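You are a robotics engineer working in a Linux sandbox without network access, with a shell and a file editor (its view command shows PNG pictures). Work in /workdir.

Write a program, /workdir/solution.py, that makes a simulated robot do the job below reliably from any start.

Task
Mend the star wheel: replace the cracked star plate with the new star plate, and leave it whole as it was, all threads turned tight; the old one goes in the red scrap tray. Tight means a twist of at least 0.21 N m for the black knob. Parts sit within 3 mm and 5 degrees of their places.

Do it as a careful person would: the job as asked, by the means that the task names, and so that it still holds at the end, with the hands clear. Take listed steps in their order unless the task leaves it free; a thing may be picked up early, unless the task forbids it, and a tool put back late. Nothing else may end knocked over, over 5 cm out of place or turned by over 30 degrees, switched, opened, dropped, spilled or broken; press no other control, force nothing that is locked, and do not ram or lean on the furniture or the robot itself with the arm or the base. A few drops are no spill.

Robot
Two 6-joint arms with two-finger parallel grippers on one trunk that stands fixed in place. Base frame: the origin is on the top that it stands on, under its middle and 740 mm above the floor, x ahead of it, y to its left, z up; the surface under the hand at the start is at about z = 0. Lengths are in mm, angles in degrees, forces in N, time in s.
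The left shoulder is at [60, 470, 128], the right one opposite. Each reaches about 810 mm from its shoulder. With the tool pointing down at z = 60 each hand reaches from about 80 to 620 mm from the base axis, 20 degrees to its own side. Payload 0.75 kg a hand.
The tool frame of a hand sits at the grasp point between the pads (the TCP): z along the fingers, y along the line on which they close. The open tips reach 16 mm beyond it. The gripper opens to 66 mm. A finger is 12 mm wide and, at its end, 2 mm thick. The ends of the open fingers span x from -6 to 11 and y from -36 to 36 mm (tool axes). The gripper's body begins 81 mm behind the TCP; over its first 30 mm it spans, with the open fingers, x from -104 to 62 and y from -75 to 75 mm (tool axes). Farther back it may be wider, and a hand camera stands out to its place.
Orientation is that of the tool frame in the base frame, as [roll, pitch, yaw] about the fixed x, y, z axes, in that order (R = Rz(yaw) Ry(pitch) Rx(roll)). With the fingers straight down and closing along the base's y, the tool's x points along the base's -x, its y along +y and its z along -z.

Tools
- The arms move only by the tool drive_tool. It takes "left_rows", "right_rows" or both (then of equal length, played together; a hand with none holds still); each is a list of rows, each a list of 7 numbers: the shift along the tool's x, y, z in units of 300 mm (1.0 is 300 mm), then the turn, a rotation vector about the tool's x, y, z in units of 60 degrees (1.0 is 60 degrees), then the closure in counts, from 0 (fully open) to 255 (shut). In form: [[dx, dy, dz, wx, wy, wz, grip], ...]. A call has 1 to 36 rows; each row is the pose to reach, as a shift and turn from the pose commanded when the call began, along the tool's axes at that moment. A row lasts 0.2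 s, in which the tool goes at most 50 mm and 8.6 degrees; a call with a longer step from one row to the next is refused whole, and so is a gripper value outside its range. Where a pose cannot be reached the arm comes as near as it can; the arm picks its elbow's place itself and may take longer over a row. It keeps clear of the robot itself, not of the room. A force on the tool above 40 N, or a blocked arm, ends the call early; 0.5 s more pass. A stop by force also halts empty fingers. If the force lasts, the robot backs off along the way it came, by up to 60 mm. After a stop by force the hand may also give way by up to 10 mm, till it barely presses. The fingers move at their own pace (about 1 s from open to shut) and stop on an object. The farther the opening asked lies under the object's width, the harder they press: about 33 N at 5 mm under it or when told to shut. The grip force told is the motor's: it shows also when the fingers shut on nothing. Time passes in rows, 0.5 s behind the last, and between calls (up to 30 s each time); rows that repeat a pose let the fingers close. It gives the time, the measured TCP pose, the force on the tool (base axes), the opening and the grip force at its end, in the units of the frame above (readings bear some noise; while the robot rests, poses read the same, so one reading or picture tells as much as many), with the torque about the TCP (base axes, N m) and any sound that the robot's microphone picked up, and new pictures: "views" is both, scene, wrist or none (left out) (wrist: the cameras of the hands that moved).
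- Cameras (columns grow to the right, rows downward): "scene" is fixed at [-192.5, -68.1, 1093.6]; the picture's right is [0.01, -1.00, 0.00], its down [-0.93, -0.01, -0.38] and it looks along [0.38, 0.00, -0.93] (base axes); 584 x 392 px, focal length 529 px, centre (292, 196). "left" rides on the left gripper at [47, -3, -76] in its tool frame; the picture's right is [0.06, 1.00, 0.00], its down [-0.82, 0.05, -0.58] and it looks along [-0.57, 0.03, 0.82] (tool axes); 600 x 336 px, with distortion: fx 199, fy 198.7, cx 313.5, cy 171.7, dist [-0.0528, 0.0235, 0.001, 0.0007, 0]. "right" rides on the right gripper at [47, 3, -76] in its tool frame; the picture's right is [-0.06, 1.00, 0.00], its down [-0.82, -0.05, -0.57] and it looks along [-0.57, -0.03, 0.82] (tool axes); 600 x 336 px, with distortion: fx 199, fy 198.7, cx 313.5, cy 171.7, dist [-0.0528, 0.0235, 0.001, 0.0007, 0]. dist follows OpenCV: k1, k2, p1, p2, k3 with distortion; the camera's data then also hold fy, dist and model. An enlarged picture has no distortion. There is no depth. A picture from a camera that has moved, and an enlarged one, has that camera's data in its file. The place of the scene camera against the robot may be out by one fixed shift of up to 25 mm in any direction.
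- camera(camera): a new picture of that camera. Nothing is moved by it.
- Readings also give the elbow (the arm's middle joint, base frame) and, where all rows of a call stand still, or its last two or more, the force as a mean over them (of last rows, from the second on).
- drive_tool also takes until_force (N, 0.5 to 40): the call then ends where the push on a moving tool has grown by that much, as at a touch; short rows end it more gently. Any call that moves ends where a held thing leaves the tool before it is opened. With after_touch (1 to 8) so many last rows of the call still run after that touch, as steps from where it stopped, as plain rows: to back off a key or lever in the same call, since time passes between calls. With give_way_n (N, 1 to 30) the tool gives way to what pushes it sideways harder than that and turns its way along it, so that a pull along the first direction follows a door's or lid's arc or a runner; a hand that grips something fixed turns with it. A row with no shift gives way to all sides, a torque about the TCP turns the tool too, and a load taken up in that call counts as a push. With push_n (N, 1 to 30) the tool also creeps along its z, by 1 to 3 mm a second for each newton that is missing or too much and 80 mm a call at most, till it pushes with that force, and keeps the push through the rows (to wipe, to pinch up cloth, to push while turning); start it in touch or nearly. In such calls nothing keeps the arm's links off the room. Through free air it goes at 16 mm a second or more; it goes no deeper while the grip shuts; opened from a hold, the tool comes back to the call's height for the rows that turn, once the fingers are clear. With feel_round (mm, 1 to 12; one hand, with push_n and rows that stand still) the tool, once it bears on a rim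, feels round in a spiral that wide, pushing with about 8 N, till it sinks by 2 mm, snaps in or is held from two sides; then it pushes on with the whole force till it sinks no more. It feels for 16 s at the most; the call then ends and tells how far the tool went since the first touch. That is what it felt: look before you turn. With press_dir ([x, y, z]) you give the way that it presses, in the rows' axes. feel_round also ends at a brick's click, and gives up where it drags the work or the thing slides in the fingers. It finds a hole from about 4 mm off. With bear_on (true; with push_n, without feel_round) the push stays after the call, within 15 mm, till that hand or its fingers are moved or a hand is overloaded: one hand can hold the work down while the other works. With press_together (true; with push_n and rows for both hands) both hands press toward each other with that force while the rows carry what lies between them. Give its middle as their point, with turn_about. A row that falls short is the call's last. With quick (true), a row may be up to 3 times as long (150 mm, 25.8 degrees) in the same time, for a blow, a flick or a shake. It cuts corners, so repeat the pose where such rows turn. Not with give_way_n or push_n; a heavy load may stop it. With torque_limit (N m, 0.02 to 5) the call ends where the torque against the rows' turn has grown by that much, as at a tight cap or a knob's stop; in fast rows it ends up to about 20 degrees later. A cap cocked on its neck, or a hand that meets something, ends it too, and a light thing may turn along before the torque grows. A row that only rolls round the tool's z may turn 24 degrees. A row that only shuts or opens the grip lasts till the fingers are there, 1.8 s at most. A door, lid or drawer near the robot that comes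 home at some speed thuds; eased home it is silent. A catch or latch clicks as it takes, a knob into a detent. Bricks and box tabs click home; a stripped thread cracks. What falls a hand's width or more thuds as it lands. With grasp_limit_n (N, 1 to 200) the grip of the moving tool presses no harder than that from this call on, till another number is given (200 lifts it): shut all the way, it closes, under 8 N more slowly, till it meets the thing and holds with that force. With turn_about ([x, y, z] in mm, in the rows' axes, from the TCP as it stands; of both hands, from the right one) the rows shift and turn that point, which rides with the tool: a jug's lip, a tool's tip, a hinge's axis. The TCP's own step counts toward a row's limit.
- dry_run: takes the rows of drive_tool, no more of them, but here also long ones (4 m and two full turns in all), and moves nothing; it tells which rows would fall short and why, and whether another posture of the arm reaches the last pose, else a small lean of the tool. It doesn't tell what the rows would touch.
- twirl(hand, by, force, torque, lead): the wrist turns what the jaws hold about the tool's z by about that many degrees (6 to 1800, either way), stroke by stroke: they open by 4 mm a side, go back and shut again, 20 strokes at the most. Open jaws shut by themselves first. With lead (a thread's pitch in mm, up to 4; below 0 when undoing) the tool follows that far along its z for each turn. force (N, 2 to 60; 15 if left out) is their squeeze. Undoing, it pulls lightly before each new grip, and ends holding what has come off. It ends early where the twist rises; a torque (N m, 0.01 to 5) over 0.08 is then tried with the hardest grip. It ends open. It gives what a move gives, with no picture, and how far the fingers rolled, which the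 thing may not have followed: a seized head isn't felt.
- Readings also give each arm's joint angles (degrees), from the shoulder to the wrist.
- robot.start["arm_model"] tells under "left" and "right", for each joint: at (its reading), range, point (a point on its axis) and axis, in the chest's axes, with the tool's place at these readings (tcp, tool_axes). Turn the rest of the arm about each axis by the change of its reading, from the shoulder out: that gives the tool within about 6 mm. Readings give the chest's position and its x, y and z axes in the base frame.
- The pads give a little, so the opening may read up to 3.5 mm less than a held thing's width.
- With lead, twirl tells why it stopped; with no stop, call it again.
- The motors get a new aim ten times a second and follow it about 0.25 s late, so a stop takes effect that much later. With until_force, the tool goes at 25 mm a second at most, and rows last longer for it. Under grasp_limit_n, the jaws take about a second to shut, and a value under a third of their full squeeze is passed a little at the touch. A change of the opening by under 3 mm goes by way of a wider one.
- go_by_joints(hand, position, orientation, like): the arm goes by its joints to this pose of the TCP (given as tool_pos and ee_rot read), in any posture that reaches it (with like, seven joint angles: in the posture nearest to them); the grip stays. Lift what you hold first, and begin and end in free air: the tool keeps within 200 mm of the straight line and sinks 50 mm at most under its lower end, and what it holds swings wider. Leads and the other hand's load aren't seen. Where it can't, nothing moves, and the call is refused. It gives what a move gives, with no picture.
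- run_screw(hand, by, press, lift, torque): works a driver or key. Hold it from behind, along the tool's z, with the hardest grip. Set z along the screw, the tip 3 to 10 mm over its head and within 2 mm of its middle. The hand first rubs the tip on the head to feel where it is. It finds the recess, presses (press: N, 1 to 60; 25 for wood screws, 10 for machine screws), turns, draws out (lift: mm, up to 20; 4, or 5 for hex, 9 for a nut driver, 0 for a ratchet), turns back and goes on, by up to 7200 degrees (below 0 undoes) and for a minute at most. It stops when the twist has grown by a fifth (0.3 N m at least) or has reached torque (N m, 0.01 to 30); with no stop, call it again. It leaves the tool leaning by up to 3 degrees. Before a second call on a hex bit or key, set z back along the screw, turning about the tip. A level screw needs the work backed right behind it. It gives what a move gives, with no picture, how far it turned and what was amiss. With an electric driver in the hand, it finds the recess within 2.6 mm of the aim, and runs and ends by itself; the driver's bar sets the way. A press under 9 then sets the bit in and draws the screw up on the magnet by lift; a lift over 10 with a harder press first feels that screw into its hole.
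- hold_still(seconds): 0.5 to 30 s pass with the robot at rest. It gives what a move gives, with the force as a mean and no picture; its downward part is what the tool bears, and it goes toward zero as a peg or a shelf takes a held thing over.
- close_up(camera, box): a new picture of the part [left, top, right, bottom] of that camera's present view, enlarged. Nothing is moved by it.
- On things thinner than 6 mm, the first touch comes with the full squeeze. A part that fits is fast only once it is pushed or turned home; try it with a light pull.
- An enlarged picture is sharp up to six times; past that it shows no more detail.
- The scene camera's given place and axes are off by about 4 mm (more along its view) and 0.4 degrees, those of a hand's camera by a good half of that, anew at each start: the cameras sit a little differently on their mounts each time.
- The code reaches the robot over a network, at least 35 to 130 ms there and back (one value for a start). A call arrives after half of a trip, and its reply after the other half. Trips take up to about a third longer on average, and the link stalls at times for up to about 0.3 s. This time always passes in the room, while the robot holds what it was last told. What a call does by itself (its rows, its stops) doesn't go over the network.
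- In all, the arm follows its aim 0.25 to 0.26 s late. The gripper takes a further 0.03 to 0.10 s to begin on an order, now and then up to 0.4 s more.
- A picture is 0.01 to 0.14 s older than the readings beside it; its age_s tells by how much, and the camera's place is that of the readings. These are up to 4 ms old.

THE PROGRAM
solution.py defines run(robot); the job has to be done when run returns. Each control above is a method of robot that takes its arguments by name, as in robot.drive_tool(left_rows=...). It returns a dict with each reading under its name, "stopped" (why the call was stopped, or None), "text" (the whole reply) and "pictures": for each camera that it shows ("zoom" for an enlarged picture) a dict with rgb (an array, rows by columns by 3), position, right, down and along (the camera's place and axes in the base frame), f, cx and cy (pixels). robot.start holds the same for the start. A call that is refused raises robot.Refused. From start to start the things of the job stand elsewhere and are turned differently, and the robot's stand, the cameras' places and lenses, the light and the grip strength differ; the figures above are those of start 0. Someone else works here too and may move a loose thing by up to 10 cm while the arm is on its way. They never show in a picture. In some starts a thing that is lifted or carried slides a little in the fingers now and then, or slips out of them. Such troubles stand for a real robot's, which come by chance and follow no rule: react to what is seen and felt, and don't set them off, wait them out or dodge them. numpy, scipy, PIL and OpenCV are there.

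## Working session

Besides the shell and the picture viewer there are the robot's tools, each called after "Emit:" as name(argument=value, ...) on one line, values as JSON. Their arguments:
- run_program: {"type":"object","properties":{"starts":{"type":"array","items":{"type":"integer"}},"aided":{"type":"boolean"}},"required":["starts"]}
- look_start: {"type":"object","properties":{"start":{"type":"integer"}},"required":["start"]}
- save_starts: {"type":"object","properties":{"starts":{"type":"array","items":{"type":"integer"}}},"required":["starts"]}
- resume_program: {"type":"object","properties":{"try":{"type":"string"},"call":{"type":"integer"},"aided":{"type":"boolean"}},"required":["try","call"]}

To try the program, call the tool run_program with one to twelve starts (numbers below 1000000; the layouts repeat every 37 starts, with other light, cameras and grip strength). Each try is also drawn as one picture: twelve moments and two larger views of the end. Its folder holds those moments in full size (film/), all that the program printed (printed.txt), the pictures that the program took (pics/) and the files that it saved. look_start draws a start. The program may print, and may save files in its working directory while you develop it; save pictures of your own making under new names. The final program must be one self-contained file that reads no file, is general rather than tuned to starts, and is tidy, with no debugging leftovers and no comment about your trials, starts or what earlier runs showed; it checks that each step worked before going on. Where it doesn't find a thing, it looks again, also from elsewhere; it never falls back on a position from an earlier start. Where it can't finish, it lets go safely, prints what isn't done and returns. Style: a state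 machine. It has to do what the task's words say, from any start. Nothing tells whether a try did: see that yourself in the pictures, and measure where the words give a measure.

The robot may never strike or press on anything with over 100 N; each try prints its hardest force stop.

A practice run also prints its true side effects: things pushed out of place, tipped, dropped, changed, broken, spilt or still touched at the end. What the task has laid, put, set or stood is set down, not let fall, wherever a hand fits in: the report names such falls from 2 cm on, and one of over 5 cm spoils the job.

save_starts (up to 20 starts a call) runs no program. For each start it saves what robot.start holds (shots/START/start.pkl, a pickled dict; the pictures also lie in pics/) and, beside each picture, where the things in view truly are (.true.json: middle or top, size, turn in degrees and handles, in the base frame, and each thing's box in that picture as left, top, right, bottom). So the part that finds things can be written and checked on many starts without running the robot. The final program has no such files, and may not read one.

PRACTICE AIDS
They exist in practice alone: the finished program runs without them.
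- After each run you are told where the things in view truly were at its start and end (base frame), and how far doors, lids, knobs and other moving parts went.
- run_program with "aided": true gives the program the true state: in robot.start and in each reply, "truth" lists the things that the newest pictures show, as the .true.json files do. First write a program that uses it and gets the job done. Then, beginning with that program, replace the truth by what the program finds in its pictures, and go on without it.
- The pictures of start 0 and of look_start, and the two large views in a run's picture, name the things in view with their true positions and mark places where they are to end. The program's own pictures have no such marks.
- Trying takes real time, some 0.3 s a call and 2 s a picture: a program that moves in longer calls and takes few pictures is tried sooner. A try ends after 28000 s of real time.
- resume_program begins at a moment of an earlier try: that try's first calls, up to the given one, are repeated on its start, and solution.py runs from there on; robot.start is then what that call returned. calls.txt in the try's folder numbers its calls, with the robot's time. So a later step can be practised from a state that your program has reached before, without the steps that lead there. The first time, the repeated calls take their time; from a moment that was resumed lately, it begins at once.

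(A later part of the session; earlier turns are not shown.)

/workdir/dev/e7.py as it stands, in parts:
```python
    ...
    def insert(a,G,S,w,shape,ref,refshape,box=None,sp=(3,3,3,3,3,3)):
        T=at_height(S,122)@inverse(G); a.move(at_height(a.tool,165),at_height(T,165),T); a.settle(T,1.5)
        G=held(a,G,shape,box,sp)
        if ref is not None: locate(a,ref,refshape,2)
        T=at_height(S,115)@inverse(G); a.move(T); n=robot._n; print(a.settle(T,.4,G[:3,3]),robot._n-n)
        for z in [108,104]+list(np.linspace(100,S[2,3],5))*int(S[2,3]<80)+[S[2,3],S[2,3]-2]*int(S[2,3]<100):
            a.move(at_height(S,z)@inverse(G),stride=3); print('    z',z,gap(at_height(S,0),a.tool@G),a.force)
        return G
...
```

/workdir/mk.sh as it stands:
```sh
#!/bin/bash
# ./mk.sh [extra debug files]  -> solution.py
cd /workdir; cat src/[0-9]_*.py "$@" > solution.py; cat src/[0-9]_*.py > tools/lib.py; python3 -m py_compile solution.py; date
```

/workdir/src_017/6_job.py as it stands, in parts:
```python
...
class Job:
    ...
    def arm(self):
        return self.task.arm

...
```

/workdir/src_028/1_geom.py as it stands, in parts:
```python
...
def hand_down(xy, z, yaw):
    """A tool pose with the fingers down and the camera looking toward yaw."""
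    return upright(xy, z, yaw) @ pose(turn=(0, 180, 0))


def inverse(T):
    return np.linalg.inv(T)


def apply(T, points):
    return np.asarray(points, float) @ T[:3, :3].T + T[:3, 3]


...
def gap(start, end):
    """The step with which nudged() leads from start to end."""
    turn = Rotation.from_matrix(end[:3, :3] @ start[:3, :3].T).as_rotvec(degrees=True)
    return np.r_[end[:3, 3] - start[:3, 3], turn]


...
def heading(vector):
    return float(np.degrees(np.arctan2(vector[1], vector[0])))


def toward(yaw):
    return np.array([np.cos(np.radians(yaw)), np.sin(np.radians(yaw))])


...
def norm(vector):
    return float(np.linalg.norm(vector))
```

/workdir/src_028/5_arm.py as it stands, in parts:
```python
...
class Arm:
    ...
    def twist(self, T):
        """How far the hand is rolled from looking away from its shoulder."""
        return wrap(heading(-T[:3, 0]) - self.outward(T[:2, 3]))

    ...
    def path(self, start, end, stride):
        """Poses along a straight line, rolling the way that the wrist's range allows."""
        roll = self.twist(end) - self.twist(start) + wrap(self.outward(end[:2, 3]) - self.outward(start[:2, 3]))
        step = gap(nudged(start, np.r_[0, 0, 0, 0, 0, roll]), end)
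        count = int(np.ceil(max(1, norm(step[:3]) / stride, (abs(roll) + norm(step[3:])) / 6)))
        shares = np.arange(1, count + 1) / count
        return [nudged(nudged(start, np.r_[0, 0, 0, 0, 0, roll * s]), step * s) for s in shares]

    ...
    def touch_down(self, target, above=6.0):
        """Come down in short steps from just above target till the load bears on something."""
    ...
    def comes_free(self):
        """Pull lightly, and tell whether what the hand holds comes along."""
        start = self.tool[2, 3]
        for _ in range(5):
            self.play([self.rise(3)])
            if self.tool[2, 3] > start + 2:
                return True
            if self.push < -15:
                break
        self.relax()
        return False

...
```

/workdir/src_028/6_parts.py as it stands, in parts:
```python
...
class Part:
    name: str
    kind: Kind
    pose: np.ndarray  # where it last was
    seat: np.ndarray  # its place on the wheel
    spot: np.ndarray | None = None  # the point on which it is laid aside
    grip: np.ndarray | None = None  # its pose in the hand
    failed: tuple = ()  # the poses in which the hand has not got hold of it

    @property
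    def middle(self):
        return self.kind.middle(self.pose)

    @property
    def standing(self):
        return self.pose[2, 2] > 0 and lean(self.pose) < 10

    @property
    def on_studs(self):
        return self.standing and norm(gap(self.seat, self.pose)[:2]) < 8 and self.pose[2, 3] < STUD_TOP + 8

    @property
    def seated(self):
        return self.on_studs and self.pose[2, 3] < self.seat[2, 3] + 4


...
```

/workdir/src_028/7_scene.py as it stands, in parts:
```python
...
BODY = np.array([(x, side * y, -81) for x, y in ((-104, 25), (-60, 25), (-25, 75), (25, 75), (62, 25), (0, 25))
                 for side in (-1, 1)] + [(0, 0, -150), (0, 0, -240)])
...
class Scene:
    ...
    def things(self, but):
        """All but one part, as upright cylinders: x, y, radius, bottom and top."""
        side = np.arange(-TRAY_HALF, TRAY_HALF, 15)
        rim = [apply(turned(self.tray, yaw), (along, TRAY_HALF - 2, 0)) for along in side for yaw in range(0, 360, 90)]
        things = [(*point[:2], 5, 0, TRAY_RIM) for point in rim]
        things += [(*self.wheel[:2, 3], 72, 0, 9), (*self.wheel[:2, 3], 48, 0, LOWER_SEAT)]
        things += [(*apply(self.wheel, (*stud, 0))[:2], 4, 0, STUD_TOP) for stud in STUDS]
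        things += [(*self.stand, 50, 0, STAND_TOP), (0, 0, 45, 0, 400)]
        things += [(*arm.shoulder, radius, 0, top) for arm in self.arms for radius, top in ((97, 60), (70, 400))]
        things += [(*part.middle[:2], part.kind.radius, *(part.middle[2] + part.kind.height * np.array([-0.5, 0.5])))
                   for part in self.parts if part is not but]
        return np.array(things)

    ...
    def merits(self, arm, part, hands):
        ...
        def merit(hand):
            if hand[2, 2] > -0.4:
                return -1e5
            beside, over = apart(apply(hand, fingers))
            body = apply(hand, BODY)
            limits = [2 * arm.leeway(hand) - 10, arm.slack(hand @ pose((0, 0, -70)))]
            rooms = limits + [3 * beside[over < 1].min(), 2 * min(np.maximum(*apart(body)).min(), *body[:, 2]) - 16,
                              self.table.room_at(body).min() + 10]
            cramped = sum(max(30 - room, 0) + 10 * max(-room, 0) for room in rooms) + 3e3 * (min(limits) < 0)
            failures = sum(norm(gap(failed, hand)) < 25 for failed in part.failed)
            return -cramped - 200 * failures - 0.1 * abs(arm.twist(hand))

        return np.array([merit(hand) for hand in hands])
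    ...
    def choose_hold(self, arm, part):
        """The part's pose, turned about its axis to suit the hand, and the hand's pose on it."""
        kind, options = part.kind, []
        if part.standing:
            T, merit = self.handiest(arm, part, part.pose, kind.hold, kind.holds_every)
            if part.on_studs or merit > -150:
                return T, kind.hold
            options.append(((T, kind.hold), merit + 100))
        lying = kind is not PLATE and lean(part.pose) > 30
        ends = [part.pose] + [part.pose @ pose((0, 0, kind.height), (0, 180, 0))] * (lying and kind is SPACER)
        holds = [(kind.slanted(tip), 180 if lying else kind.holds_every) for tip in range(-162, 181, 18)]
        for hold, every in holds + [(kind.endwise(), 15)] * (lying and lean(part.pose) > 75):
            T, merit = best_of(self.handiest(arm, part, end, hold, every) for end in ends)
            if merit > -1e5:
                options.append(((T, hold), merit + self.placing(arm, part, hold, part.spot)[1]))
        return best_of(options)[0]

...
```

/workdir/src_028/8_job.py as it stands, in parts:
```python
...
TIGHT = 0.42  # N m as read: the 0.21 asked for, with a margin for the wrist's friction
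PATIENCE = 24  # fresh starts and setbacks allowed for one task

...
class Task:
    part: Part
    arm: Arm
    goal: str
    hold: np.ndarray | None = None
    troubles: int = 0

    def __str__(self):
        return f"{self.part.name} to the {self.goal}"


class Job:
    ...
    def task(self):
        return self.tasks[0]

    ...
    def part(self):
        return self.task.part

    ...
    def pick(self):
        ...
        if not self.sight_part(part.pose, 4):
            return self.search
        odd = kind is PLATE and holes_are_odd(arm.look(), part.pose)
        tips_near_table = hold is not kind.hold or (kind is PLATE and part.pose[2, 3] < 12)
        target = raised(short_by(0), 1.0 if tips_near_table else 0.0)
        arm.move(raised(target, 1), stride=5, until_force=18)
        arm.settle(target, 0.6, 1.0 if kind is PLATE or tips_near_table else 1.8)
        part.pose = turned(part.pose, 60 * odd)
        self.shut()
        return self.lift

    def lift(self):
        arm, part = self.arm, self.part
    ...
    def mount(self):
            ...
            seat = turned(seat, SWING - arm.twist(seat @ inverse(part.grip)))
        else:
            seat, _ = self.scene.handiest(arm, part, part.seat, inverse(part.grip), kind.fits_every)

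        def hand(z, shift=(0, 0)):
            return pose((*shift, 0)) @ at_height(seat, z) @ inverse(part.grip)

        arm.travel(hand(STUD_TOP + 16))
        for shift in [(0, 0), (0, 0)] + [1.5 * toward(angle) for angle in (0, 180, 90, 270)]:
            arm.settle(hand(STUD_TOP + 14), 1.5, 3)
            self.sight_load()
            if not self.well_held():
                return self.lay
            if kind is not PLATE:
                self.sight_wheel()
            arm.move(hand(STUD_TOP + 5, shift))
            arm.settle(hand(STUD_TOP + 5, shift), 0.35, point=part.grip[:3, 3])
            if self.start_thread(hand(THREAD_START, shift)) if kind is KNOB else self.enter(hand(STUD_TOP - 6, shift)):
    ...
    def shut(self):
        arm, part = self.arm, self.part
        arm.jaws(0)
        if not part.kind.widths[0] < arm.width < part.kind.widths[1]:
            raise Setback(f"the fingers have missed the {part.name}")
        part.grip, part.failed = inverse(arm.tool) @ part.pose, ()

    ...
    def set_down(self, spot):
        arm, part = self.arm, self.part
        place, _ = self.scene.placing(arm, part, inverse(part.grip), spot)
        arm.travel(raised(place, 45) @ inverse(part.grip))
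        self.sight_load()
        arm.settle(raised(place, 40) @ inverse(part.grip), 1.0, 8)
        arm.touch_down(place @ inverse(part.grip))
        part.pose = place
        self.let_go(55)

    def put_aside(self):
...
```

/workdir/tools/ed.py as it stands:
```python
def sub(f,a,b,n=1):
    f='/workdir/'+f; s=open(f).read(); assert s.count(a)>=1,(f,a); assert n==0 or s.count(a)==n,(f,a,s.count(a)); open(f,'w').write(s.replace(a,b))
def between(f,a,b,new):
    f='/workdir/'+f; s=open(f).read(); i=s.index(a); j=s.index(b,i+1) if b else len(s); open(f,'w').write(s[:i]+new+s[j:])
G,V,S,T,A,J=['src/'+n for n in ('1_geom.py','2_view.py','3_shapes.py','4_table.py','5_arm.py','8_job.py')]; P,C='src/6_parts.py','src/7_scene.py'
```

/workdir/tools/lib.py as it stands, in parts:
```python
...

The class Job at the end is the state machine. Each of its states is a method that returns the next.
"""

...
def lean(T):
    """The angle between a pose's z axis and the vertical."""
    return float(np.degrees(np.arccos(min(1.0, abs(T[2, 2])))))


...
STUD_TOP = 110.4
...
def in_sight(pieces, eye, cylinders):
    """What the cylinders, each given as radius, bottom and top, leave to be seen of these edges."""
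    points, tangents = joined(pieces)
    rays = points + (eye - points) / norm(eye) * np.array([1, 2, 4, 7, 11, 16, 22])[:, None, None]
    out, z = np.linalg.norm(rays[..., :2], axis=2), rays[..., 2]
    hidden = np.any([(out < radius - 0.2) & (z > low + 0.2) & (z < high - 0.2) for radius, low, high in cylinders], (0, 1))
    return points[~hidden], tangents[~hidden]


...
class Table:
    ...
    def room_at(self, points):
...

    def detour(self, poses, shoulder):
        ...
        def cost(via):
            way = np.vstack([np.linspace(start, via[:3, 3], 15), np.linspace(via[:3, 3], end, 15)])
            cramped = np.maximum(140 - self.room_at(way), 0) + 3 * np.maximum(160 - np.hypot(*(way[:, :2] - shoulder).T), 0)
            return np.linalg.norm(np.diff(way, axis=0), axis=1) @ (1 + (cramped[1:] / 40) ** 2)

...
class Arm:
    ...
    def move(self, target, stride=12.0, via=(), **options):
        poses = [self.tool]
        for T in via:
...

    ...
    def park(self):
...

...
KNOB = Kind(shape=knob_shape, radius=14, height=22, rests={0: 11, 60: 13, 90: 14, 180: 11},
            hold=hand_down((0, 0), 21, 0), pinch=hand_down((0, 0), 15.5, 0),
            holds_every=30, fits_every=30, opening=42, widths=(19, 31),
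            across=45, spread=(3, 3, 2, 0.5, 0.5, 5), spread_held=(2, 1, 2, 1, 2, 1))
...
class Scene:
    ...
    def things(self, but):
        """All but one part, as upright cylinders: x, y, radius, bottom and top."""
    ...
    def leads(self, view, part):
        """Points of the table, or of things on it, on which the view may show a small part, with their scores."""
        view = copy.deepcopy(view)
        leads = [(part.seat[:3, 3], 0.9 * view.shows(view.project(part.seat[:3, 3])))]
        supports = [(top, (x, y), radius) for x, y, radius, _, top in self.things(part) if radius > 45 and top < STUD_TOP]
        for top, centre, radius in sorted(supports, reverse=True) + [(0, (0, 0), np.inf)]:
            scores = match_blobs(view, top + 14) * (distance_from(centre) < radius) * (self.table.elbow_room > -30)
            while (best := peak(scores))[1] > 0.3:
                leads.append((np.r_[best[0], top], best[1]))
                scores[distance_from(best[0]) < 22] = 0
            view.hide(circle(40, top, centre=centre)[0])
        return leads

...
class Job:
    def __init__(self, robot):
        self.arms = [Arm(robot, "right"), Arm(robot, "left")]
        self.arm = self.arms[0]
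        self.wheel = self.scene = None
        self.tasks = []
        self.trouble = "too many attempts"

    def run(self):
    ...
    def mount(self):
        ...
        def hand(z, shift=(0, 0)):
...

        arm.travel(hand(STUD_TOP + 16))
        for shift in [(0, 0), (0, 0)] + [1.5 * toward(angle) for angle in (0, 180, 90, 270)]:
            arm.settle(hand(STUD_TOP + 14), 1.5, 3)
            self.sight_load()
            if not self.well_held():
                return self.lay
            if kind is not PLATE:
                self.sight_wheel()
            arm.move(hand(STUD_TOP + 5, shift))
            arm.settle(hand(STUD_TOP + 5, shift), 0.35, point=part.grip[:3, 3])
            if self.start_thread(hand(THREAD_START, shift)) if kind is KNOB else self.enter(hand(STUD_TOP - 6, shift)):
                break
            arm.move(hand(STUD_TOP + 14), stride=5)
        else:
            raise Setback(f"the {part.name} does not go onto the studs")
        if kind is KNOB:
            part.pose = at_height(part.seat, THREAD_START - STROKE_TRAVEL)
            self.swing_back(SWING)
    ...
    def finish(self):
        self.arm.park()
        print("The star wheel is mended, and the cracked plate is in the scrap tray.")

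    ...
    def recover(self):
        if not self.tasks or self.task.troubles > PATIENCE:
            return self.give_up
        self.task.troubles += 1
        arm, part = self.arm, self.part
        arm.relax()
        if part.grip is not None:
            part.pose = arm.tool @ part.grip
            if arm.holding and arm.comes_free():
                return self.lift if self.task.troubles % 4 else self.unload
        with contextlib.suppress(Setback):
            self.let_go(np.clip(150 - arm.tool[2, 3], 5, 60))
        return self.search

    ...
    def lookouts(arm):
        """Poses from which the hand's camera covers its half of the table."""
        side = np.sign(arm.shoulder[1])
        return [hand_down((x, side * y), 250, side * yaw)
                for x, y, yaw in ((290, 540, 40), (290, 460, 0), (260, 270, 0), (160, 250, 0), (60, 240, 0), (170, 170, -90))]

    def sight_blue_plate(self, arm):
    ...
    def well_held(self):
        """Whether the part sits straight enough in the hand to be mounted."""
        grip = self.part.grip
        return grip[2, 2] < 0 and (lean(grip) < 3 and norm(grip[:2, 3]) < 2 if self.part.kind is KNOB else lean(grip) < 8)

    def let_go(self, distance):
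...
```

```bash
cd /workdir && awk '/STATE begin_task.*new plate/{f=1} f{print} /SETBACK 475/{exit}' runs/028_start18/out.txt | cut -c1-150 | head -32; echo ======; awk '/STATE begin_task.*new plate/{f=1} f{print} /STATE end_task.*new plate/{exit}' runs/028_start17/out.txt | grep -v '!!' | cut -c1-140 | sed -n '8,75p'
```

```text
STATE begin_task 459 new plate to the wheel  
      . 460 685.5 r [ 279.75 -471.64  244.18] tw 0 ln 1.1 w 52.3 F [-3.0, 0.2, -2.4] 0.01
STATE take 460 new plate to the wheel  
      . 461 686.5 l [281.77 469.14 248.11] tw 0 ln 0.8 w 51.9 F [0.4, 0.2, 0.3] 0.0
STATE pick 461 new plate to the wheel  (array([250.81, 326.41,  29.  ]), 0, 'hold', 0)
      . 462 690.6 l [146.28 105.03 143.6 ] tw 16 ln 1.4 w 51.9 F [1.0, -0.9, 2.3] -0.01
    seek 133 sight_wheel hub_shape 0.87 [-0.13 -0.73  0.3  -0.04 -0.02 -0.08] -> [177.17  50.08   0.3 ] 0.0
      . 464 694.5 l [189.42 341.63  95.83] tw 30 ln 0.8 w 51.9 F [0.2, -1.2, 2.6] -0.01
    seek 134 sight_part shape 0.94 [-0.59 -0.59  1.14  0.36 -0.45  0.45] -> [250.22 325.82  25.14] 0.6
      . 466 695.9 l [189.43 342.38  57.93] tw 30 ln 0.9 w 51.9 F [0.3, -0.2, 2.9] 0.02
      . 467 696.9 l [190.11 342.27  57.32] tw 30 ln 0.9 w 51.9 F [-1.6, 1.2, 2.1] 0.05
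      . 468 697.9 l [191.12 341.56  60.58] tw 30 ln 0.6 w 51.9 F [0.1, 0.2, -3.8] 0.03
    seek 135 sight_part shape 0.95 [-0.42 -0.14 -0.3   0.1   0.19 -0.05] -> [249.8  325.68  24.85] 0.5
      . 471 700.0 l [190.5  341.5   42.16] tw 30 ln 1.0 w 51.9 F [0.2, 0.1, 2.3] -0.04
      . 472 701.0 l [190.45 341.31  42.87] tw 30 ln 0.5 w 51.9 F [2.5, -3.0, 0.0] -0.01
      . 473 702.0 l [190.64 341.12  42.97] tw 30 ln 0.5 w 37.8 F [1.7, -3.0, 0.1] 0.02
STATE lift 473 new plate to the wheel  
      . 474 703.9 l [189.19 339.9   67.92] tw 31 ln 0.7 w 26.8 F [0.8, -0.8, -4.0] -0.04
    seek 137 sight_load shape 0.24 [ 4.98  0.66  1.45  1.26 -2.98  0.51] -> [-56.03   0.18  20.01] 2.9
    seek 137 sight_load shape 0.17 [ 6.17  7.29  0.86  0.06  0.34 -0.34] -> [-56.65   6.81  11.86] 6.4
    seek 137 sight_load shape 0.4 [ 6.63  3.65  2.12 -0.56  1.04  2.13] -> [-51.66   3.17  27.98] 8.4
    seek 137 sight_load shape 0.26 [-0.14  0.53  0.21  0.96 -1.1   0.58] -> [-63.83   0.06   3.47] 14.8
    seek 137 sight_load shape 0.38 [ 3.98  2.03  2.65 -1.16 -4.17 -0.49] -> [-50.72   1.55  35.43] 10.2
    seek 137 sight_load shape 0.29 [-0.38 -0.36 -0.29 -0.68  0.77  0.5 ] -> [-63.98  -0.84  -4.82] 20.0
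    seek 137 sight_load shape 0.27 [ 1.95  1.86  0.34  0.57  1.32 -0.49] -> [-48.35   1.38  39.53] 22.6
    seek 137 sight_load shape 0.26 [-0.5   0.05  0.66  1.   -2.2   1.17] -> [-63.08  -0.43 -11.59] 29.9
    seek 137 sight_load shape 0.31 [ 6.47  8.21 -0.29 -1.15 -1.07 -0.38] -> [-38.68   7.74  44.75] 27.2
    seek 137 sight_load shape 0.26 [-2.6   0.57  1.25  0.25  0.29 -0.71] -> [-63.23   0.09 -18.54] 34.4
    seek 137 sight_load shape 0.31 [ 0.41  1.89 -2.39 -0.88 -0.62 -0.49] -> [-38.91   1.42  47.82] 34.7
    seek 137 sight_load shape 0.25 [ 6.07  3.87  0.4  -0.18  1.89  0.88] -> [-51.7    3.4  -26.62] 39.8
    seek 137 sight_load shape 0.29 [-0.77 -1.24 -1.3   0.57 -1.29 -1.43] -> [-33.69  -1.71  53.32] 41.0
    seek 137 sight_load shape 0.31 [ 1.55  0.12 -1.15 -0.66  0.7   0.36] -> [-52.49  -0.36 -35.02] 48.0
======
      . 453 681.0 l [166.27 282.35  94.96] tw -18 ln 0.5 w 51.9 F [0.0, -0.9, 2.2] 0.01
    seek 130 sight_part shape 0.95 [-0.47 -0.56 -0.27 -0.19 -0.08  1.35] -> [179.89 219.93  23.73] 0.2
      . 455 682.4 l [162.34 280.98  55.68] tw -15 ln 0.4 w 51.9 F [0.7, -0.3, 1.2] 0.0
      . 456 683.4 l [164.82 280.53  58.19] tw -16 ln 0.3 w 51.9 F [-0.6, -0.1, -4.2] 0.03
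    seek 131 sight_part shape 0.95 [-0.53 -0.31 -0.11  0.11  0.02 -0.05] -> [179.36 219.62  23.62] 0.1
      . 459 685.4 l [165.64 279.82  40.95] tw -16 ln 0.1 w 51.9 F [-0.4, -0.5, 3.3] 0.0
      . 460 686.4 l [166.14 278.69  42.05] tw -16 ln 0.1 w 51.9 F [-0.2, 0.3, -3.5] -0.01
      . 461 687.4 l [165.86 278.17  42.85] tw -16 ln 0.2 w 51.9 F [0.6, -2.2, -2.2] -0.07
      . 462 688.4 l [165.67 278.39  42.95] tw -16 ln 0.1 w 51.9 F [-1.2, 2.0, -1.3] -0.07
      . 463 690.1 l [165.3  278.61  43.15] tw -15 ln 0.1 w 37.2 F [-1.2, 1.0, -0.2] -0.01
STATE lift 463 new plate to the wheel  
      . 464 692.0 l [164.96 278.9   68.43] tw -15 ln 0.4 w 37.2 F [-0.1, -0.2, -6.2] -0.01
    seek 133 sight_load shape 0.94 [-0.01  0.33  0.12  0.27  0.04 -0.38] -> [-60.68   0.19  19.57] 0.2
STATE mount 465 new plate to the wheel  
      . 466 695.1 l [141.94 103.56 141.08] tw 17 ln 1.0 w 37.5 F [0.5, 0.0, 0.8] 0.02
      . 467 696.3 l [142.17 101.35 140.95] tw 17 ln 0.5 w 37.5 F [1.0, -4.3, -1.5] -0.02
      . 468 697.3 l [141.15 103.65 144.16] tw 17 ln 0.5 w 37.5 F [1.1, -5.0, -1.5] -0.02
      . 469 698.3 l [141.15 103.65 144.36] tw 17 ln 0.5 w 37.5 F [0.4, 0.4, -3.0] 0.02
      . 470 699.3 l [142.61 102.2  144.4 ] tw 17 ln 0.4 w 37.5 F [1.0, -2.1, -1.7] -0.02
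    seek 134 sight_load shape 0.96 [ 0.05  0.03  0.11 -0.32  0.12 -0.03] -> [-60.63   0.22  19.68] 0.2
      . 472 700.2 l [142.74 100.34 134.49] tw 17 ln 0.3 w 37.5 F [-0.5, -1.3, 0.8] -0.01
      . 473 701.2 l [143.05 101.05 133.7 ] tw 17 ln 0.2 w 37.5 F [1.2, -1.5, -0.1] 0.07
      . 474 702.2 l [142.   102.79 133.19] tw 17 ln 0.5 w 37.5 F [0.9, -1.3, -2.0] -0.01
      . 475 703.2 l [143.12 103.24 134.64] tw 17 ln 0.3 w 37.5 F [0.1, -6.1, -1.2] 0.0
      . 476 704.3 l [141.97 101.52 134.54] tw 17 ln 0.2 w 37.5 F [1.7, -6.4, -2.6] -0.02
      . 477 705.3 l [141.4  102.44 134.92] tw 17 ln 0.1 w 37.5 F [0.9, -1.0, -2.6] -0.03
      . 478 706.3 l [141.5  102.44 135.02] tw 17 ln 0.1 w 37.5 F [0.6, 0.5, -2.7] 0.04
      . 479 707.3 l [142.5  102.4  134.87] tw 17 ln 0.2 w 37.5 F [0.7, -0.6, -2.0] 0.0
      . 480 708.3 l [142.09 102.21 134.86] tw 17 ln 0.2 w 37.5 F [0.1, -1.1, -1.2] -0.02
      . 481 709.7 l [142.77 102.43 124.22] tw 17 ln 0.2 w 37.5 F [0.1, -1.0, 1.5] -0.01
    seek 135 sight_load shape 0.96 [ 0.01 -0.07  0.08  0.05  0.14  0.07] -> [-60.62   0.14  19.76] 0.2
      . 483 711.5 l [142.55 102.88 116.34] tw 17 ln 0.6 w 37.5 F [-0.6, 1.5, -1.5] -0.01
SETBACK 483 stopped in row 5 (left hand): the force on the tool changed by as much as w ['mount', 'touch_down', 'move']
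STATE recover 483 new plate to the wheel  
      . 484 712.5 l [142.21 103.6  116.93] tw 17 ln 0.2 w 37.5 F [-0.5, 0.5, -4.0] 0.0
      . 485 713.3 l [142.24 103.69 118.44] tw 17 ln 0.3 w 37.5 F [-0.5, 0.9, -4.0] -0.02
      . 486 714.1 l [141.78 103.57 120.14] tw 17 ln 0.4 w 37.5 F [-0.1, -0.7, -4.5] -0.07
STATE lift 486 new plate to the wheel  
      . 487 716.1 l [141.68 103.6  142.62] tw 17 ln 1.9 w 37.5 F [-0.7, -0.8, -4.8] -0.02
    seek 136 sight_load shape 0.97 [-0.08 -0.05 -0.99  0.12 -0.91  0.03] -> [-60.7    0.09  18.77] 0.8
STATE mount 488 new plate to the wheel  
      . 489 717.0 l [142.36 102.55 147.9 ] tw 17 ln 0.9 w 37.5 F [0.6, -2.8, -3.1] 0.01
      . 490 718.0 l [143.05  99.44 146.97] tw 17 ln 0.3 w 37.5 F [0.5, -1.2, 0.8] 0.02
      . 491 719.0 l [142.61 101.26 146.08] tw 17 ln 0.6 w 37.5 F [-0.5, 2.1, -2.0] 0.02
    seek 137 sight_load shape 0.95 [ 0.11 -0.02 -0.06 -0.07  0.11 -0.04] -> [-60.59   0.07  18.71] 0.7
      . 493 720.0 l [142.41 101.35 135.79] tw 17 ln 0.5 w 37.5 F [-0.2, -1.0, 1.5] -0.02
      . 494 721.0 l [142.21 102.07 134.39] tw 17 ln 0.8 w 37.5 F [-0.3, -2.4, -0.2] -0.01
      . 495 722.4 l [142.19 102.17 122.8 ] tw 17 ln 0.7 w 37.5 F [-0.1, -0.1, 0.8] -0.03
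    seek 138 sight_load shape 0.95 [-0.04  0.    0.1   0.01  0.04  0.02] -> [-60.64   0.08  18.81] 0.6
      . 497 724.0 l [142.33 103.   116.43] tw 17 ln 0.5 w 37.5 F [-0.9, 1.8, -0.7] 0.0
SETBACK 497 stopped in row 5 (left hand): the force on the tool changed by as much as w ['mount', 'touch_down', 'move']
STATE recover 497 new plate to the wheel  
      . 498 725.0 l [142.14 103.21 116.43] tw 17 ln 0.6 w 37.5 F [1.1, 0.7, -1.6] -0.02
      . 499 725.9 l [141.97 103.4  117.54] tw 17 ln 0.8 w 37.5 F [-0.4, -0.4, -4.7] -0.03
      . 500 726.7 l [141.41 103.17 120.24] tw 17 ln 1.1 w 37.5 F [-1.8, 0.8, -4.3] -0.04
STATE lift 500 new plate to the wheel  
      . 501 728.7 l [141.34 104.7  143.74] tw 17 ln 2.5 w 37.5 F [0.1, 0.8, -5.2] 0.03
    seek 139 sight_load shape 0.97 [-0.1  -0.1  -0.33  0.21 -0.43  0.04] -> [-60.73  -0.02  18.48] 1.1
STATE mount 502 new plate to the wheel  
      . 503 729.6 l [142.15 101.43 148.41] tw 17 ln 0.8 w 37.5 F [0.9, -5.5, -1.3] -0.04
      . 504 730.6 l [143.2  100.27 144.97] tw 17 ln 0.9 w 37.5 F [-0.4, 0.7, -0.3] 0.01
      . 505 731.7 l [142.42 101.4  144.45] tw 17 ln 1.3 w 37.5 F [0.7, -0.4, -0.8] -0.01
    seek 140 sight_load shape 0.96 [ 0.11  0.07 -0.02 -0.18  0.13 -0.03] -> [-60.62   0.04  18.47] 0.9
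      . 507 732.6 l [142.13 102.5  133.77] tw 17 ln 1.2 w 37.5 F [1.0, -0.5, 1.3] 0.03
      . 508 733.6 l [142.71 101.99 131.8 ] tw 17 ln 1.1 w 37.5 F [0.0, -2.9, 0.0] 0.02
      . 509 734.6 l [142.54 102.99 133.  ] tw 17 ln 1.2 w 37.5 F [0.1, -0.7, -5.5] 0.01
      . 510 735.6 l [142.84 101.86 136.09] tw 17 ln 0.9 w 37.5 F [1.1, -1.1, -4.6] 0.02
      . 511 736.6 l [142.53 101.66 136.38] tw 17 ln 0.8 w 37.5 F [0.5, -1.9, -2.9] -0.03
```

```bash
cd /workdir && awk '/STATE begin_task.*new plate/{f=1} f{print} /STATE end_task.*new plate/{exit}' runs/028_start17/out.txt | grep -v '!!' | cut -c1-140 | tail -32; grep -h -A3 -e '^ *483 ' runs/028_start17/calls.txt | cut -c1-600 | head -8; grep -h "SETBACK.*'mount', 'touch_down'" runs/01[79]_*/out.txt runs/02[08]_*/out.txt | wc -l
```

```text
      . 545 775.7 l [151.54 269.51  99.05] tw 6 ln 0.1 w 51.4 F [0.7, -0.2, 2.0] 0.01
    seek 144 sight_part shape 0.94 [-2.73 -0.15 -0.38 -0.43  0.07 -0.39] -> [180.91 216.64  24.18] 0.1
      . 547 777.3 l [148.94 271.6   58.43] tw 6 ln 0.4 w 51.4 F [-0.3, -1.1, 3.1] -0.04
      . 548 778.3 l [150.21 269.44  57.41] tw 6 ln 0.3 w 51.4 F [0.0, -0.7, 2.1] 0.01
    seek 145 sight_part shape 0.98 [-0.78  0.04 -0.06  0.16  0.05 -0.15] -> [180.13 216.68  24.12] 0.0
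      . 551 779.9 l [149.42 270.2   41.89] tw 6 ln 0.2 w 51.4 F [-0.6, -1.2, 2.4] -0.03
      . 552 780.9 l [149.46 269.69  40.68] tw 6 ln 0.3 w 51.4 F [1.3, -1.7, 1.4] -0.06
      . 553 781.9 l [149.52 270.39  42.05] tw 6 ln 0.3 w 51.4 F [-0.2, -0.3, -3.4] -0.02
      . 554 782.9 l [149.99 269.68  42.73] tw 6 ln 0.3 w 51.4 F [1.0, -1.2, -1.8] 0.02
      . 555 784.6 l [150.06 269.42  42.9 ] tw 5 ln 0.4 w 37.6 F [0.4, -2.5, 0.4] -0.04
STATE lift 555 new plate to the wheel  
      . 556 786.5 l [150.05 270.56  67.68] tw 6 ln 0.3 w 37.6 F [-0.1, -0.6, -5.4] 0.03
    seek 147 sight_load shape 0.96 [ 0.19 -0.14  0.21  0.28 -0.09  0.2 ] -> [-60.5    0.04  19.05] 0.2
STATE mount 557 new plate to the wheel  
      . 558 789.6 l [142.46 102.82 143.39] tw 17 ln 0.6 w 37.6 F [-0.2, 0.2, 0.3] 0.01
    seek 148 sight_load shape 0.96 [ 0.08  0.1   0.06 -0.34  0.15 -0.01] -> [-60.42   0.14  19.11] 0.5
      . 560 790.7 l [142.23 101.99 132.98] tw 17 ln 0.5 w 37.6 F [-0.6, -0.5, 1.2] -0.02
      . 561 792.1 l [142.08 102.3  119.77] tw 17 ln 0.5 w 37.6 F [0.1, -0.5, 1.1] 0.01
    seek 149 sight_load shape 0.97 [-0.1  -0.17  0.13  0.12 -0.1   0.06] -> [-60.52  -0.02  19.24] 0.4
      . 563 795.4 l [141.99 102.25  71.41] tw 16 ln 0.6 w 37.6 F [-0.9, -1.6, 1.9] -0.04
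      . 564 796.1 l [142.18 102.55  70.41] tw 16 ln 0.6 w 37.6 F [-0.9, -1.9, 1.7] -0.06
      . 565 797.1 l [141.96 102.36  69.81] tw 16 ln 0.6 w 37.6 F [-0.8, -1.2, 3.6] 0.01
      . 566 797.9 l [141.92 101.85  68.91] tw 17 ln 0.5 w 37.6 F [-1.4, 0.3, 5.4] 0.0
      . 567 798.7 l [141.92 101.74  68.42] tw 17 ln 0.4 w 37.6 F [-1.8, 0.8, 6.0] 0.05
      . 568 799.5 l [141.52 101.73  68.53] tw 17 ln 0.4 w 37.6 F [-1.6, 1.9, 14.5] 0.01
      . 569 800.5 l [141.52 101.72  68.54] tw 17 ln 0.3 w 37.6 F [-1.1, -0.8, 5.0] 0.05
      . 570 801.5 l [141.61 101.51  68.55] tw 17 ln 0.3 w 51.5 F [0.2, -2.3, 0.1] 0.03
      . 571 804.0 l [143.29 102.53 148.64] tw 17 ln 0.1 w 51.5 F [-0.3, -0.4, -3.9] 0.0
STATE check_seat 571 new plate to the wheel  
    seek 150 sight_wheel shape 0.91 [ 0.52 -0.93 -0.08 -0.24 -0.3  -0.23] -> [172.72  48.67  49.92] 0.4
    seek 151 sight_part shape 0.86 [ 0.    0.01 -0.08 -0.    0.    0.  ] -> [172.21  49.61  49.92] 0.0
STATE end_task 573 new plate to the wheel  
483 712.5 s drive_tool
484 713.3 s drive_tool
485 714.1 s drive_tool
486 716.1 s drive_tool
8
```

```bash
cd /workdir && cat tools/an.py; for d in runs/028_*; do echo -n "$d "; grep 'hub_shape' $d/out.txt | tail -1 | cut -c14-100 | tr '\n' ' '; awk '/STATE check_seat.*new plate/{getline; print substr($0,30,60)}' $d/out.txt | tail -1; done
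```

```text
import sys,glob,pickle,json; sys.path.insert(0,'/workdir/tools')
from lib import *
from PIL import Image
np.set_printoptions(suppress=True,precision=2,linewidth=200)
def loadlog(d):
    L,m=pickle.load(open(glob.glob(f'/workdir/runs/{d}/log.pkl')[0],'rb'))
    for e in L:
        v=View.__new__(View); v.rgb=cv2.imdecode(e['rgb'],1).astype(np.float32); v.camera=e['cam']; v.focal=e['focal']; v.centre=e['centre']; v.dist=e['dist']; e['v']=v; v.hidden=cv2.imdecode(e['hidden'],0) if 'hidden' in e else np.zeros(v.rgb.shape[:2],np.uint8)
    return L
def draw(v,items=(),s=1,crop=None):
    im=cv2.resize(v.rgb.astype(np.uint8),None,fx=s,fy=s,interpolation=cv2.INTER_CUBIC)
    for it,c in zip(items,[(255,0,0),(0,255,0),(255,255,0),(255,0,255),(0,255,255)]*5):
        uv=v.edges(*it)[1] if isinstance(it,tuple) else v.project(np.array(it,float).reshape(-1,3))
        for u in uv:
            x,y=int((u[0]+.5)*s),int((u[1]+.5)*s)
            if s>1.5 or not isinstance(it,tuple): cv2.circle(im,(x,y),1,c,-1)
            elif 0<=x<im.shape[1] and 0<=y<im.shape[0]: im[y,x]=c
    if crop: im=im[int(crop[1]*s):int(crop[3]*s),int(crop[0]*s):int(crop[2]*s)]
    return im
def grid(ims,cols,out='/tmp/a.png'):
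    w=max(i.shape[1] for i in ims);h=max(i.shape[0] for i in ims);rows=(len(ims)+cols-1)//cols
    M=np.zeros((h*rows,w*cols,3),np.uint8)
    for k,i in enumerate(ims): M[k//cols*h:k//cols*h+i.shape[0],k%cols*w:k%cols*w+i.shape[1]]=i
    Image.fromarray(M).save(out)
runs/028_start11 sight_wheel hub_shape 0.88 [-0.15 -0.23 -0.53 -0.14  0.14 -0.13] -> [172.    46.9   -0. e 0.95 [-0.19 -0.74 -0.12  0.09 -0.03  0.42] -> [171.96  46.
runs/028_start14 sight_wheel hub_shape 0.8 [ 0.17 -0.01 -0.05 -0.04 -0.04 -0.03] -> [174.8   50.95  -0.0 e 0.93 [ 0.11 -0.38 -0.93  0.28 -0.1  -0.09] -> [174.74  50.
runs/028_start15 sight_wheel hub_shape 0.78 [ 0.18 -0.32  0.86  0.1  -0.03  0.1 ] -> [124.38  99.83   0. e 0.91 [ 0.68 -0.73  0.37 -0.25 -0.2   0.05] -> [124.88  99.
runs/028_start16 sight_wheel hub_shape 0.78 [-0.4   0.43 -0.1  -0.02  0.09 -0.34] -> [176.22  49.61  -0. e 0.9 [ 0.7  -0.6   0.34 -0.11 -0.21  0.13] -> [177.32  48.5
runs/028_start17 sight_wheel hub_shape 0.79 [ 0.25  0.29 -0.2  -0.09  0.1   0.06] -> [172.45  49.89  -0. e 0.91 [ 0.52 -0.93 -0.08 -0.24 -0.3  -0.23] -> [172.72  48.
runs/028_start18 sight_wheel hub_shape 0.84 [-0.39  0.08 -0.03 -0.05  0.12 -0.03] -> [176.91  50.89  -0. e 0.89 [ 0.72  0.35  0.72  0.32 -0.61  0.23] -> [178.02  51.
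runs/028_start19 sight_wheel hub_shape 0.81 [-0.67  0.08 -0.98 -0.01  0.08 -0.16] -> [177.4  102.04  -0. e 0.89 [ 0.56 -0.7   0.42 -0.01 -0.1   0.04] -> [178.62 101.
runs/028_start21 sight_wheel hub_shape 0.83 [-0.32 -0.62 -0.56  0.04 -0.04 -0.04] -> [129.04 101.46  -0. e 0.93 [-0.49 -0.24  0.89 -0.11  0.3  -0.38] -> [128.88 101.
runs/028_start22 sight_wheel hub_shape 0.85 [-0.03  0.4   0.12 -0.02  0.11 -0.22] -> [167.8   53.48   0. e 0.91 [-0.66  1.01 -0.    0.17  0.29  0.01] -> [167.17  54.
runs/028_start23 sight_wheel hub_shape 0.74 [-0.51 -0.06  0.41  0.07  0.24 -0.05] -> [180.12  49.1    0. e 0.9 [ 0.82 -0.59 -0.28 -0.21 -0.33  0.34] -> [181.45  48.5
runs/028_start43 sight_wheel hub_shape 0.83 [-0.61 -0.8   0.25 -0.03  0.2  -0.13] -> [177.13  49.53   0. e 0.89 [ 0.57 -0.55  0.27 -0.1  -0.33 -0.  ] -> [178.31  49.
runs/028_start9 sight_wheel hub_shape 0.83 [-0.2  -0.54  0.18  0.04  0.05 -0.24] -> [177.54  48.95   0. e 0.93 [ 0.76 -0.29 -0.74 -0.23  0.1   0.05] -> [178.5   49.
```

```bash
cd /workdir && for f in runs/01[79]_*/out.txt runs/02[08]_*/out.txt; do grep -B3 "SETBACK.*'mount', 'touch_down'" $f | grep -v '!!' | sed "s|^|$(echo $f|cut -d/ -f2) |" | cut -c1-135; done; grep "not seated" runs/0[12]*/out.txt | cut -c1-120
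```

```text
017_start3     seek 120 sight_load shape 0.98 [-0.07 -0.02  0.56  0.03  0.35  0.02] -> [-60.73  -0.03  18.31] 0.5
017_start3       . 465 695.1 l [142.16 103.32 113.86] tw 17 ln 0.4 w 38.0 F [-0.6, 2.7, -3.9] -0.04
017_start3 SETBACK 465 stopped in row 3 (left hand): the force on the tool changed by as much as was asked; the commanded pose now lies
017_start8     seek 120 sight_load shape 0.96 [ 0.01  0.02  0.1  -0.08  0.13 -0.03] -> [-60.3   -0.01  19.09] 0.6
017_start8       . 448 667.6 l [212.52 102.83 114.47] tw -53 ln 0.7 w 37.7 F [-0.8, 2.2, -1.2] 0.0
017_start8 SETBACK 448 stopped in row 5 (left hand): the force on the tool changed by as much as was asked; the commanded pose now lies
020_start0    DROP blue plate to the wheel row 0 of 2
020_start0       . 940 1251.8 l [204.08 102.24 116.45] tw -51 ln 0.2 w 0.2 F [0.0, -0.7, 1.4] -0.01
020_start0 SETBACK 940 the held thing left the tool ['mount', 'touch_down', 'move']
020_start10     seek 213 sight_load shape 0.85 [-0.01  0.08  0.09 -0.16  0.03 -0.11] -> [-60.24  -0.06  18.08] 0.5
020_start10       . 707 1000.3 l [154.84 157.06 114.55] tw -46 ln 0.3 w 38.0 F [-1.9, 3.7, -1.7] -0.03
020_start10 SETBACK 707 stopped in row 4 (left hand): the force on the tool changed by as much as w ['mount', 'touch_down', 'move']
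028_start14     seek 144 sight_load shape 0.96 [-2.06  0.12 -1.24 -0.54 -4.18 -0.  ] -> [-59.98   0.02  24.53] 2.6
028_start14       . 529 727.5 l [203.76 103.74 110.23] tw -51 ln 1.5 w 37.5 F [-0.8, 0.1, -4.0] 0.02
028_start14 SETBACK 529 stopped in row 7 (left hand): the force on the tool changed by as much as w ['mount', 'touch_down', 'move']
028_start17     seek 135 sight_load shape 0.96 [ 0.01 -0.07  0.08  0.05  0.14  0.07] -> [-60.62   0.14  19.76] 0.2
028_start17       . 483 711.5 l [142.55 102.88 116.34] tw 17 ln 0.6 w 37.5 F [-0.6, 1.5, -1.5] -0.01
028_start17 SETBACK 483 stopped in row 5 (left hand): the force on the tool changed by as much as w ['mount', 'touch_down', 'move']
028_start17 --
028_start17     seek 138 sight_load shape 0.95 [-0.04  0.    0.1   0.01  0.04  0.02] -> [-60.64   0.08  18.81] 0.6
028_start17       . 497 724.0 l [142.33 103.   116.43] tw 17 ln 0.5 w 37.5 F [-0.9, 1.8, -0.7] 0.0
028_start17 SETBACK 497 stopped in row 5 (left hand): the force on the tool changed by as much as w ['mount', 'touch_down', 'move']
028_start17 --
028_start17     seek 141 sight_load shape 0.96 [-0.02 -0.03  0.09 -0.02  0.06  0.01] -> [-60.65   0.01  18.56] 0.9
028_start17       . 514 740.1 l [141.93 102.63 116.59] tw 17 ln 0.8 w 37.5 F [0.2, 0.2, -1.7] 0.03
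028_start17 SETBACK 514 stopped in row 5 (left hand): the force on the tool changed by as much as w ['mount', 'touch_down', 'move']
runs/019_start6/out.txt:SETBACK 607 the spacer is not seated ['check_seat']
```

```bash
cd /workdir && cat > /tmp/t.py <<'EOF'
import sys,re; sys.path.insert(0,'/workdir/tools')
from an import *
rows=[]
for f in glob.glob('/workdir/runs/0[12]*/out.txt'):
    Ls=open(f).read().split('\n')
    for l,nx in zip(Ls,Ls[1:]):
        m=re.match(r' +\. \d+ [\d.]+ l \[(.*?)\] tw (-?\d+) ln ([\d.]+)',l)
        if not m: continue
        p=np.array(m[1].split(),float); tw=float(m[2]); ln=float(m[3]); sh=np.array([60,470])
        r=norm(p[:2]-sh); bad="robot's body" in nx
        if ln>5 or r>230: continue
        H=hand_down(p,p[2],heading(p[:2]-sh)+tw); b=apply(H,BODY); d=np.hypot(*(b[:,:2]-sh).T).min()
        rows.append((round(d),bad,round(r),round(p[2]),tw,f.split('/')[-2]))
rows.sort()
print([r for r in rows if r[1]])
print(sorted(set(r[:1]+r[2:5] for r in rows if not r[1] and r[0]<104 and r[3]<60))[:60])
EOF
python3 /tmp/t.py
```

```text
[(88, True, 160, 54, -54.0, '028_start16'), (88, True, 163, 46, -57.0, '028_start43'), (96, True, 165, 26, -49.0, '028_start14'), (97, True, 166, 41, -50.0, '028_start18'), (100, True, 169, 36, -50.0, '028_start18')]
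[(88, 152, 56, -8.0), (88, 152, 58, -9.0), (88, 160, 54, -54.0), (88, 162, 45, -57.0), (89, 153, 40, -8.0), (90, 153, 42, -8.0), (90, 154, 42, -9.0), (90, 157, 58, -49.0), (90, 158, 42, -49.0), (90, 165, 31, -59.0), (91, 155, 59, -9.0), (91, 159, 41, -49.0), (91, 168, 34, -61.0), (92, 155, 43, -9.0), (92, 160, 44, -49.0), (92, 161, 44, -50.0), (92, 167, 59, -58.0), (92, 171, 32, 67.0), (93, 161, 44, -49.0), (93, 161, 45, -49.0), (93, 162, 42, -50.0), (93, 169, 18, -60.0), (93, 172, 17, 68.0), (93, 172, 31, 67.0), (94, 161, 44, -48.0), (94, 166, 57, -54.0), (94, 167, 19, -55.0), (94, 167, 21, -55.0), (94, 170, 19, -60.0), (94, 171, 20, -60.0), (94, 171, 22, -60.0), (94, 171, 35, -60.0), (94, 173, 17, 67.0), (94, 173, 32, 66.0), (94, 173, 56, 67.0), (95, 164, 39, -50.0), (95, 164, 40, -50.0), (95, 168, 18, -55.0), (95, 170, 19, -58.0), (95, 171, 19, -60.0), (95, 171, 21, -60.0), (95, 171, 56, -60.0), (95, 172, 21, -60.0), (95, 173, 22, 67.0), (95, 173, 58, -64.0), (95, 174, 17, 66.0), (95, 174, 17, 67.0), (95, 174, 18, 66.0), (95, 174, 18, 67.0), (95, 174, 20, 67.0), (95, 174, 21, 67.0), (95, 174, 31, 67.0), (96, 165, 27, -50.0), (96, 165, 37, -50.0), (96, 166, 33, -51.0), (96, 170, 57, -56.0), (96, 171, 18, -58.0), (96, 172, 20, -60.0), (96, 172, 47, -59.0), (96, 174, 17, 66.0)]
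```

```bash
cd /workdir && cat > /tmp/e.py <<'EOF'
import sys; sys.path.insert(0,'/workdir/tools')
from ed import *
sub(C,'((97, 60), (70, 400))','((97, 140), (70, 400))')
sub(P,'''    failed: tuple = ()  # the poses in which the hand has not got hold of it
''','''    failed: tuple = ()  # the poses in which the hand has not got hold of it
    proven: tuple = ()  # and those in which it has taken it or set it down
''')
sub(C,'''            failures = sum(norm(gap(failed, hand)) < 25 for failed in part.failed)
            return -cramped - 200 * failures - 0.1 * abs(arm.twist(hand))
''','''            failed, proven = (sum(norm(gap(T, hand)) < 25 for T in poses) for poses in (part.failed, part.proven))
            return -cramped - 200 * failed - 20 * (not proven) - 0.1 * abs(arm.twist(hand))
''')
sub(C,'merit > -150:','merit > -170:')
sub(J,'''        self.shut()
        return self.lift
''','''        self.shut()
        part.proven += (arm.tool,)
        return self.lift
''')
sub(J,'''        arm.touch_down(place @ inverse(part.grip))
        part.pose = place
''','''        arm.touch_down(place @ inverse(part.grip))
        part.pose = place
        part.proven += (arm.tool,)
''')
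sub(J,'''PATIENCE = 24''','''AIMS = [(0, 0)] + [radius * toward(angle) for radius in (0.7, 1.5) for angle in (270, 90, 0, 180)]  # about a seat
PATIENCE = 24''')
sub(J,'''    troubles: int = 0
''','''    troubles: int = 0
    aims: int = 0  # how often the part has been offered to the studs
''')
sub(J,'''        for shift in [(0, 0), (0, 0)] + [1.5 * toward(angle) for angle in (0, 180, 90, 270)]:
            arm.settle''','''        for _ in range(5):
            shift = AIMS[self.task.aims % len(AIMS)]
            self.task.aims += 1
            arm.settle''')
EOF
python3 /tmp/e.py; ./mk.sh dev/dbg2.py; python3 tools/spots.py 028_start14 028_start16 028_start18 028_start43 028_start21 028_start19 020_start12 020_start10 | grep -v '^0'; awk 'length>120{print FILENAME":"FNR": "length}' src/*.py; for f in runs/028_*/out.txt runs/020_*/out.txt; do awk '/^STATE/{if(m&&c>2)printf "%s:%d ",nm,c; m=($2=="mount"); nm=$4; c=0} /sight_load/{if($2!=last)c++; last=$2}' $f; done; echo
```

```text
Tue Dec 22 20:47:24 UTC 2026
[(-21, -21), (-21, -20), (-21, -20), (-22, -28), (-21, -21), (-21, -20), (-21, -21)]
[(-21, -21), (-21, -20), (-21, -21), (-22, -29), (-21, -38), (-21, -22), (-21, -38)]
[(-21, -20), (-21, -20), (-21, -21), (-22, -28), (-21, -22), (-21, -21), (-21, -28)]
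[(-21, -21), (-21, -20), (-21, -20), (-22, -29), (-21, -20), (-21, -20), (-21, -21)]
[(-32, -20), (-21, -20), (-21, -20), (-22, -28), (-31, -22), (-21, -20), (-21, -22)]
[(-21, -21), (-21, -20), (-21, -20), (-22, -29), (-21, -45), (-21, -20), (-21, -20)]
[(-21, -31), (-21, -47), (-21, -22), (-22, -29), (-21, -29), (-21, -51), (-21, -26)]
[(-32, -21), (-21, -21), (-21, -21), (-22, -29), (-31, -21), (-21, -20), (-21, -21)]
src/3_shapes.py:109: 123
src/4_table.py:150: 124
src/7_scene.py:53: 122
src/8_job.py:374: 126
src/8_job.py:520: 122
new:4 blue:4 spacer:4 
```

```bash
cd /workdir && cat > /tmp/e.py <<'EOF'
import sys; sys.path.insert(0,'/workdir/tools')
from ed import *
sub(G,'''The class Job at the end is the state machine. Each of its states is a method that returns the next.
"""''','''The class Job at the end is the state machine. Each of its states is a method that returns the next:

    prepare -> find_wheel -> survey -> (begin_task -> ... -> end_task, once for each move of a part) -> finish

    taking a part:   begin_task -> check_spot -> take -> pick, or approach_knob -> unscrew -> lift
    to the table:    lift -> lay -> end_task
    to the tray:     lift -> scrap -> check_tray -> end_task
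    to the wheel:    lift -> mount -> check_seat, or screw -> end_task
    after a setback: recover -> lift, unload or search -> begin_task, or at last give_up
"""''')
sub(S,'''    hidden = np.any([(out < radius - 0.2) & (z > low + 0.2) & (z < high - 0.2) for radius, low, high in cylinders], (0, 1))
''','''    inside = [(out < radius - 0.2) & (z > low + 0.2) & (z < high - 0.2) for radius, low, high in cylinders]
    hidden = np.any(inside, (0, 1))
''')
sub(T,'''            cramped = np.maximum(140 - self.room_at(way), 0) + 3 * np.maximum(160 - np.hypot(*(way[:, :2] - shoulder).T), 0)
''','''            out = np.linalg.norm(way[:, :2] - shoulder, axis=1)
            cramped = np.maximum(140 - self.room_at(way), 0) + 3 * np.maximum(160 - out, 0)
''')
sub(C,'''        supports = [(top, (x, y), radius) for x, y, radius, _, top in self.things(part) if radius > 45 and top < STUD_TOP]
''','''        supports = [(top, (x, y), radius) for x, y, radius, _, top in self.things(part)
                    if radius > 45 and top < STUD_TOP]
''')
sub(J,'''        return [hand_down((x, side * y), 250, side * yaw)
                for x, y, yaw in ((290, 540, 40), (290, 460, 0), (260, 270, 0), (160, 250, 0), (60, 240, 0), (170, 170, -90))]
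''','''        places = (290, 540, 40), (290, 460, 0), (260, 270, 0), (160, 250, 0), (60, 240, 0), (170, 170, -90)
        return [hand_down((x, side * y), 250, side * yaw) for x, y, yaw in places]
''')
sub(J,'''        return grip[2, 2] < 0 and (lean(grip) < 3 and norm(grip[:2, 3]) < 2 if self.part.kind is KNOB else lean(grip) < 8)
''','''        if self.part.kind is KNOB:
            return grip[2, 2] < 0 and lean(grip) < 3 and norm(grip[:2, 3]) < 2
        return grip[2, 2] < 0 and lean(grip) < 8
''')
sub(J,'''            shift = AIMS[self.task.aims % len(AIMS)]
            self.task.aims += 1
            arm.settle''','''            arm.settle''')
sub(J,'''            arm.move(hand(STUD_TOP + 5, shift))
''','''            shift = AIMS[self.task.aims % len(AIMS)]
            self.task.aims += 1
            arm.move(hand(STUD_TOP + 5, shift))
''')
sub(J,'''        self.tasks = []
''','''        self.tasks = []
        self.false_starts = 0
''')
sub(J,'''        if not self.tasks or self.task.troubles > PATIENCE:
            return self.give_up
''','''        if self.scene is None:
            self.false_starts += 1
            return self.prepare if self.false_starts < 3 else self.give_up
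        if self.task.troubles > PATIENCE:
            return self.give_up
''')
sub(J,'''        self.arm.park()
        print("The star''','''        with contextlib.suppress(Setback):  # the hand is clear of the work already
            self.arm.park()
        print("The star''')
EOF
python3 /tmp/e.py; ./mk.sh dev/dbg2.py; awk 'length>120{print FILENAME":"FNR": "length}' src/*.py
cat > tools/unused.py <<'EOF'
import ast,re,collections
src=open('/workdir/tools/lib.py').read(); t=ast.parse(src)
words=collections.Counter(re.findall(r'\w+',src))
for n in ast.walk(t):
    if isinstance(n,(ast.FunctionDef,ast.ClassDef)):
        if words[n.name]<2: print('unused def',n.name)
    if isinstance(n,ast.FunctionDef):
        st={x.id for x in ast.walk(n) if isinstance(x,ast.Name) and isinstance(x.ctx,ast.Store)}|{a.arg for a in n.args.args}
        ld={x.id for x in ast.walk(n) if isinstance(x,ast.Name) and isinstance(x.ctx,ast.Load)}
        if st-ld-{'_'}: print(n.name,st-ld-{'_'})
for n in t.body:
    if isinstance(n,ast.Assign):
        for x in ast.walk(n):
            if isinstance(x,ast.Name) and isinstance(x.ctx,ast.Store) and words[x.id]<2: print('unused const',x.id)
at=collections.Counter((x.attr) for x in ast.walk(t) if isinstance(x,ast.Attribute) and isinstance(x.ctx,ast.Load))
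print({x.attr for x in ast.walk(t) if isinstance(x,ast.Attribute) and isinstance(x.ctx,ast.Store) and not at[x.attr]})
EOF
python3 tools/unused.py
```

```text
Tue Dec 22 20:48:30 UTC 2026
ring_shape {'eye'}
holes_shape {'eye'}
unused def on_level
unused def __str__
set()
```

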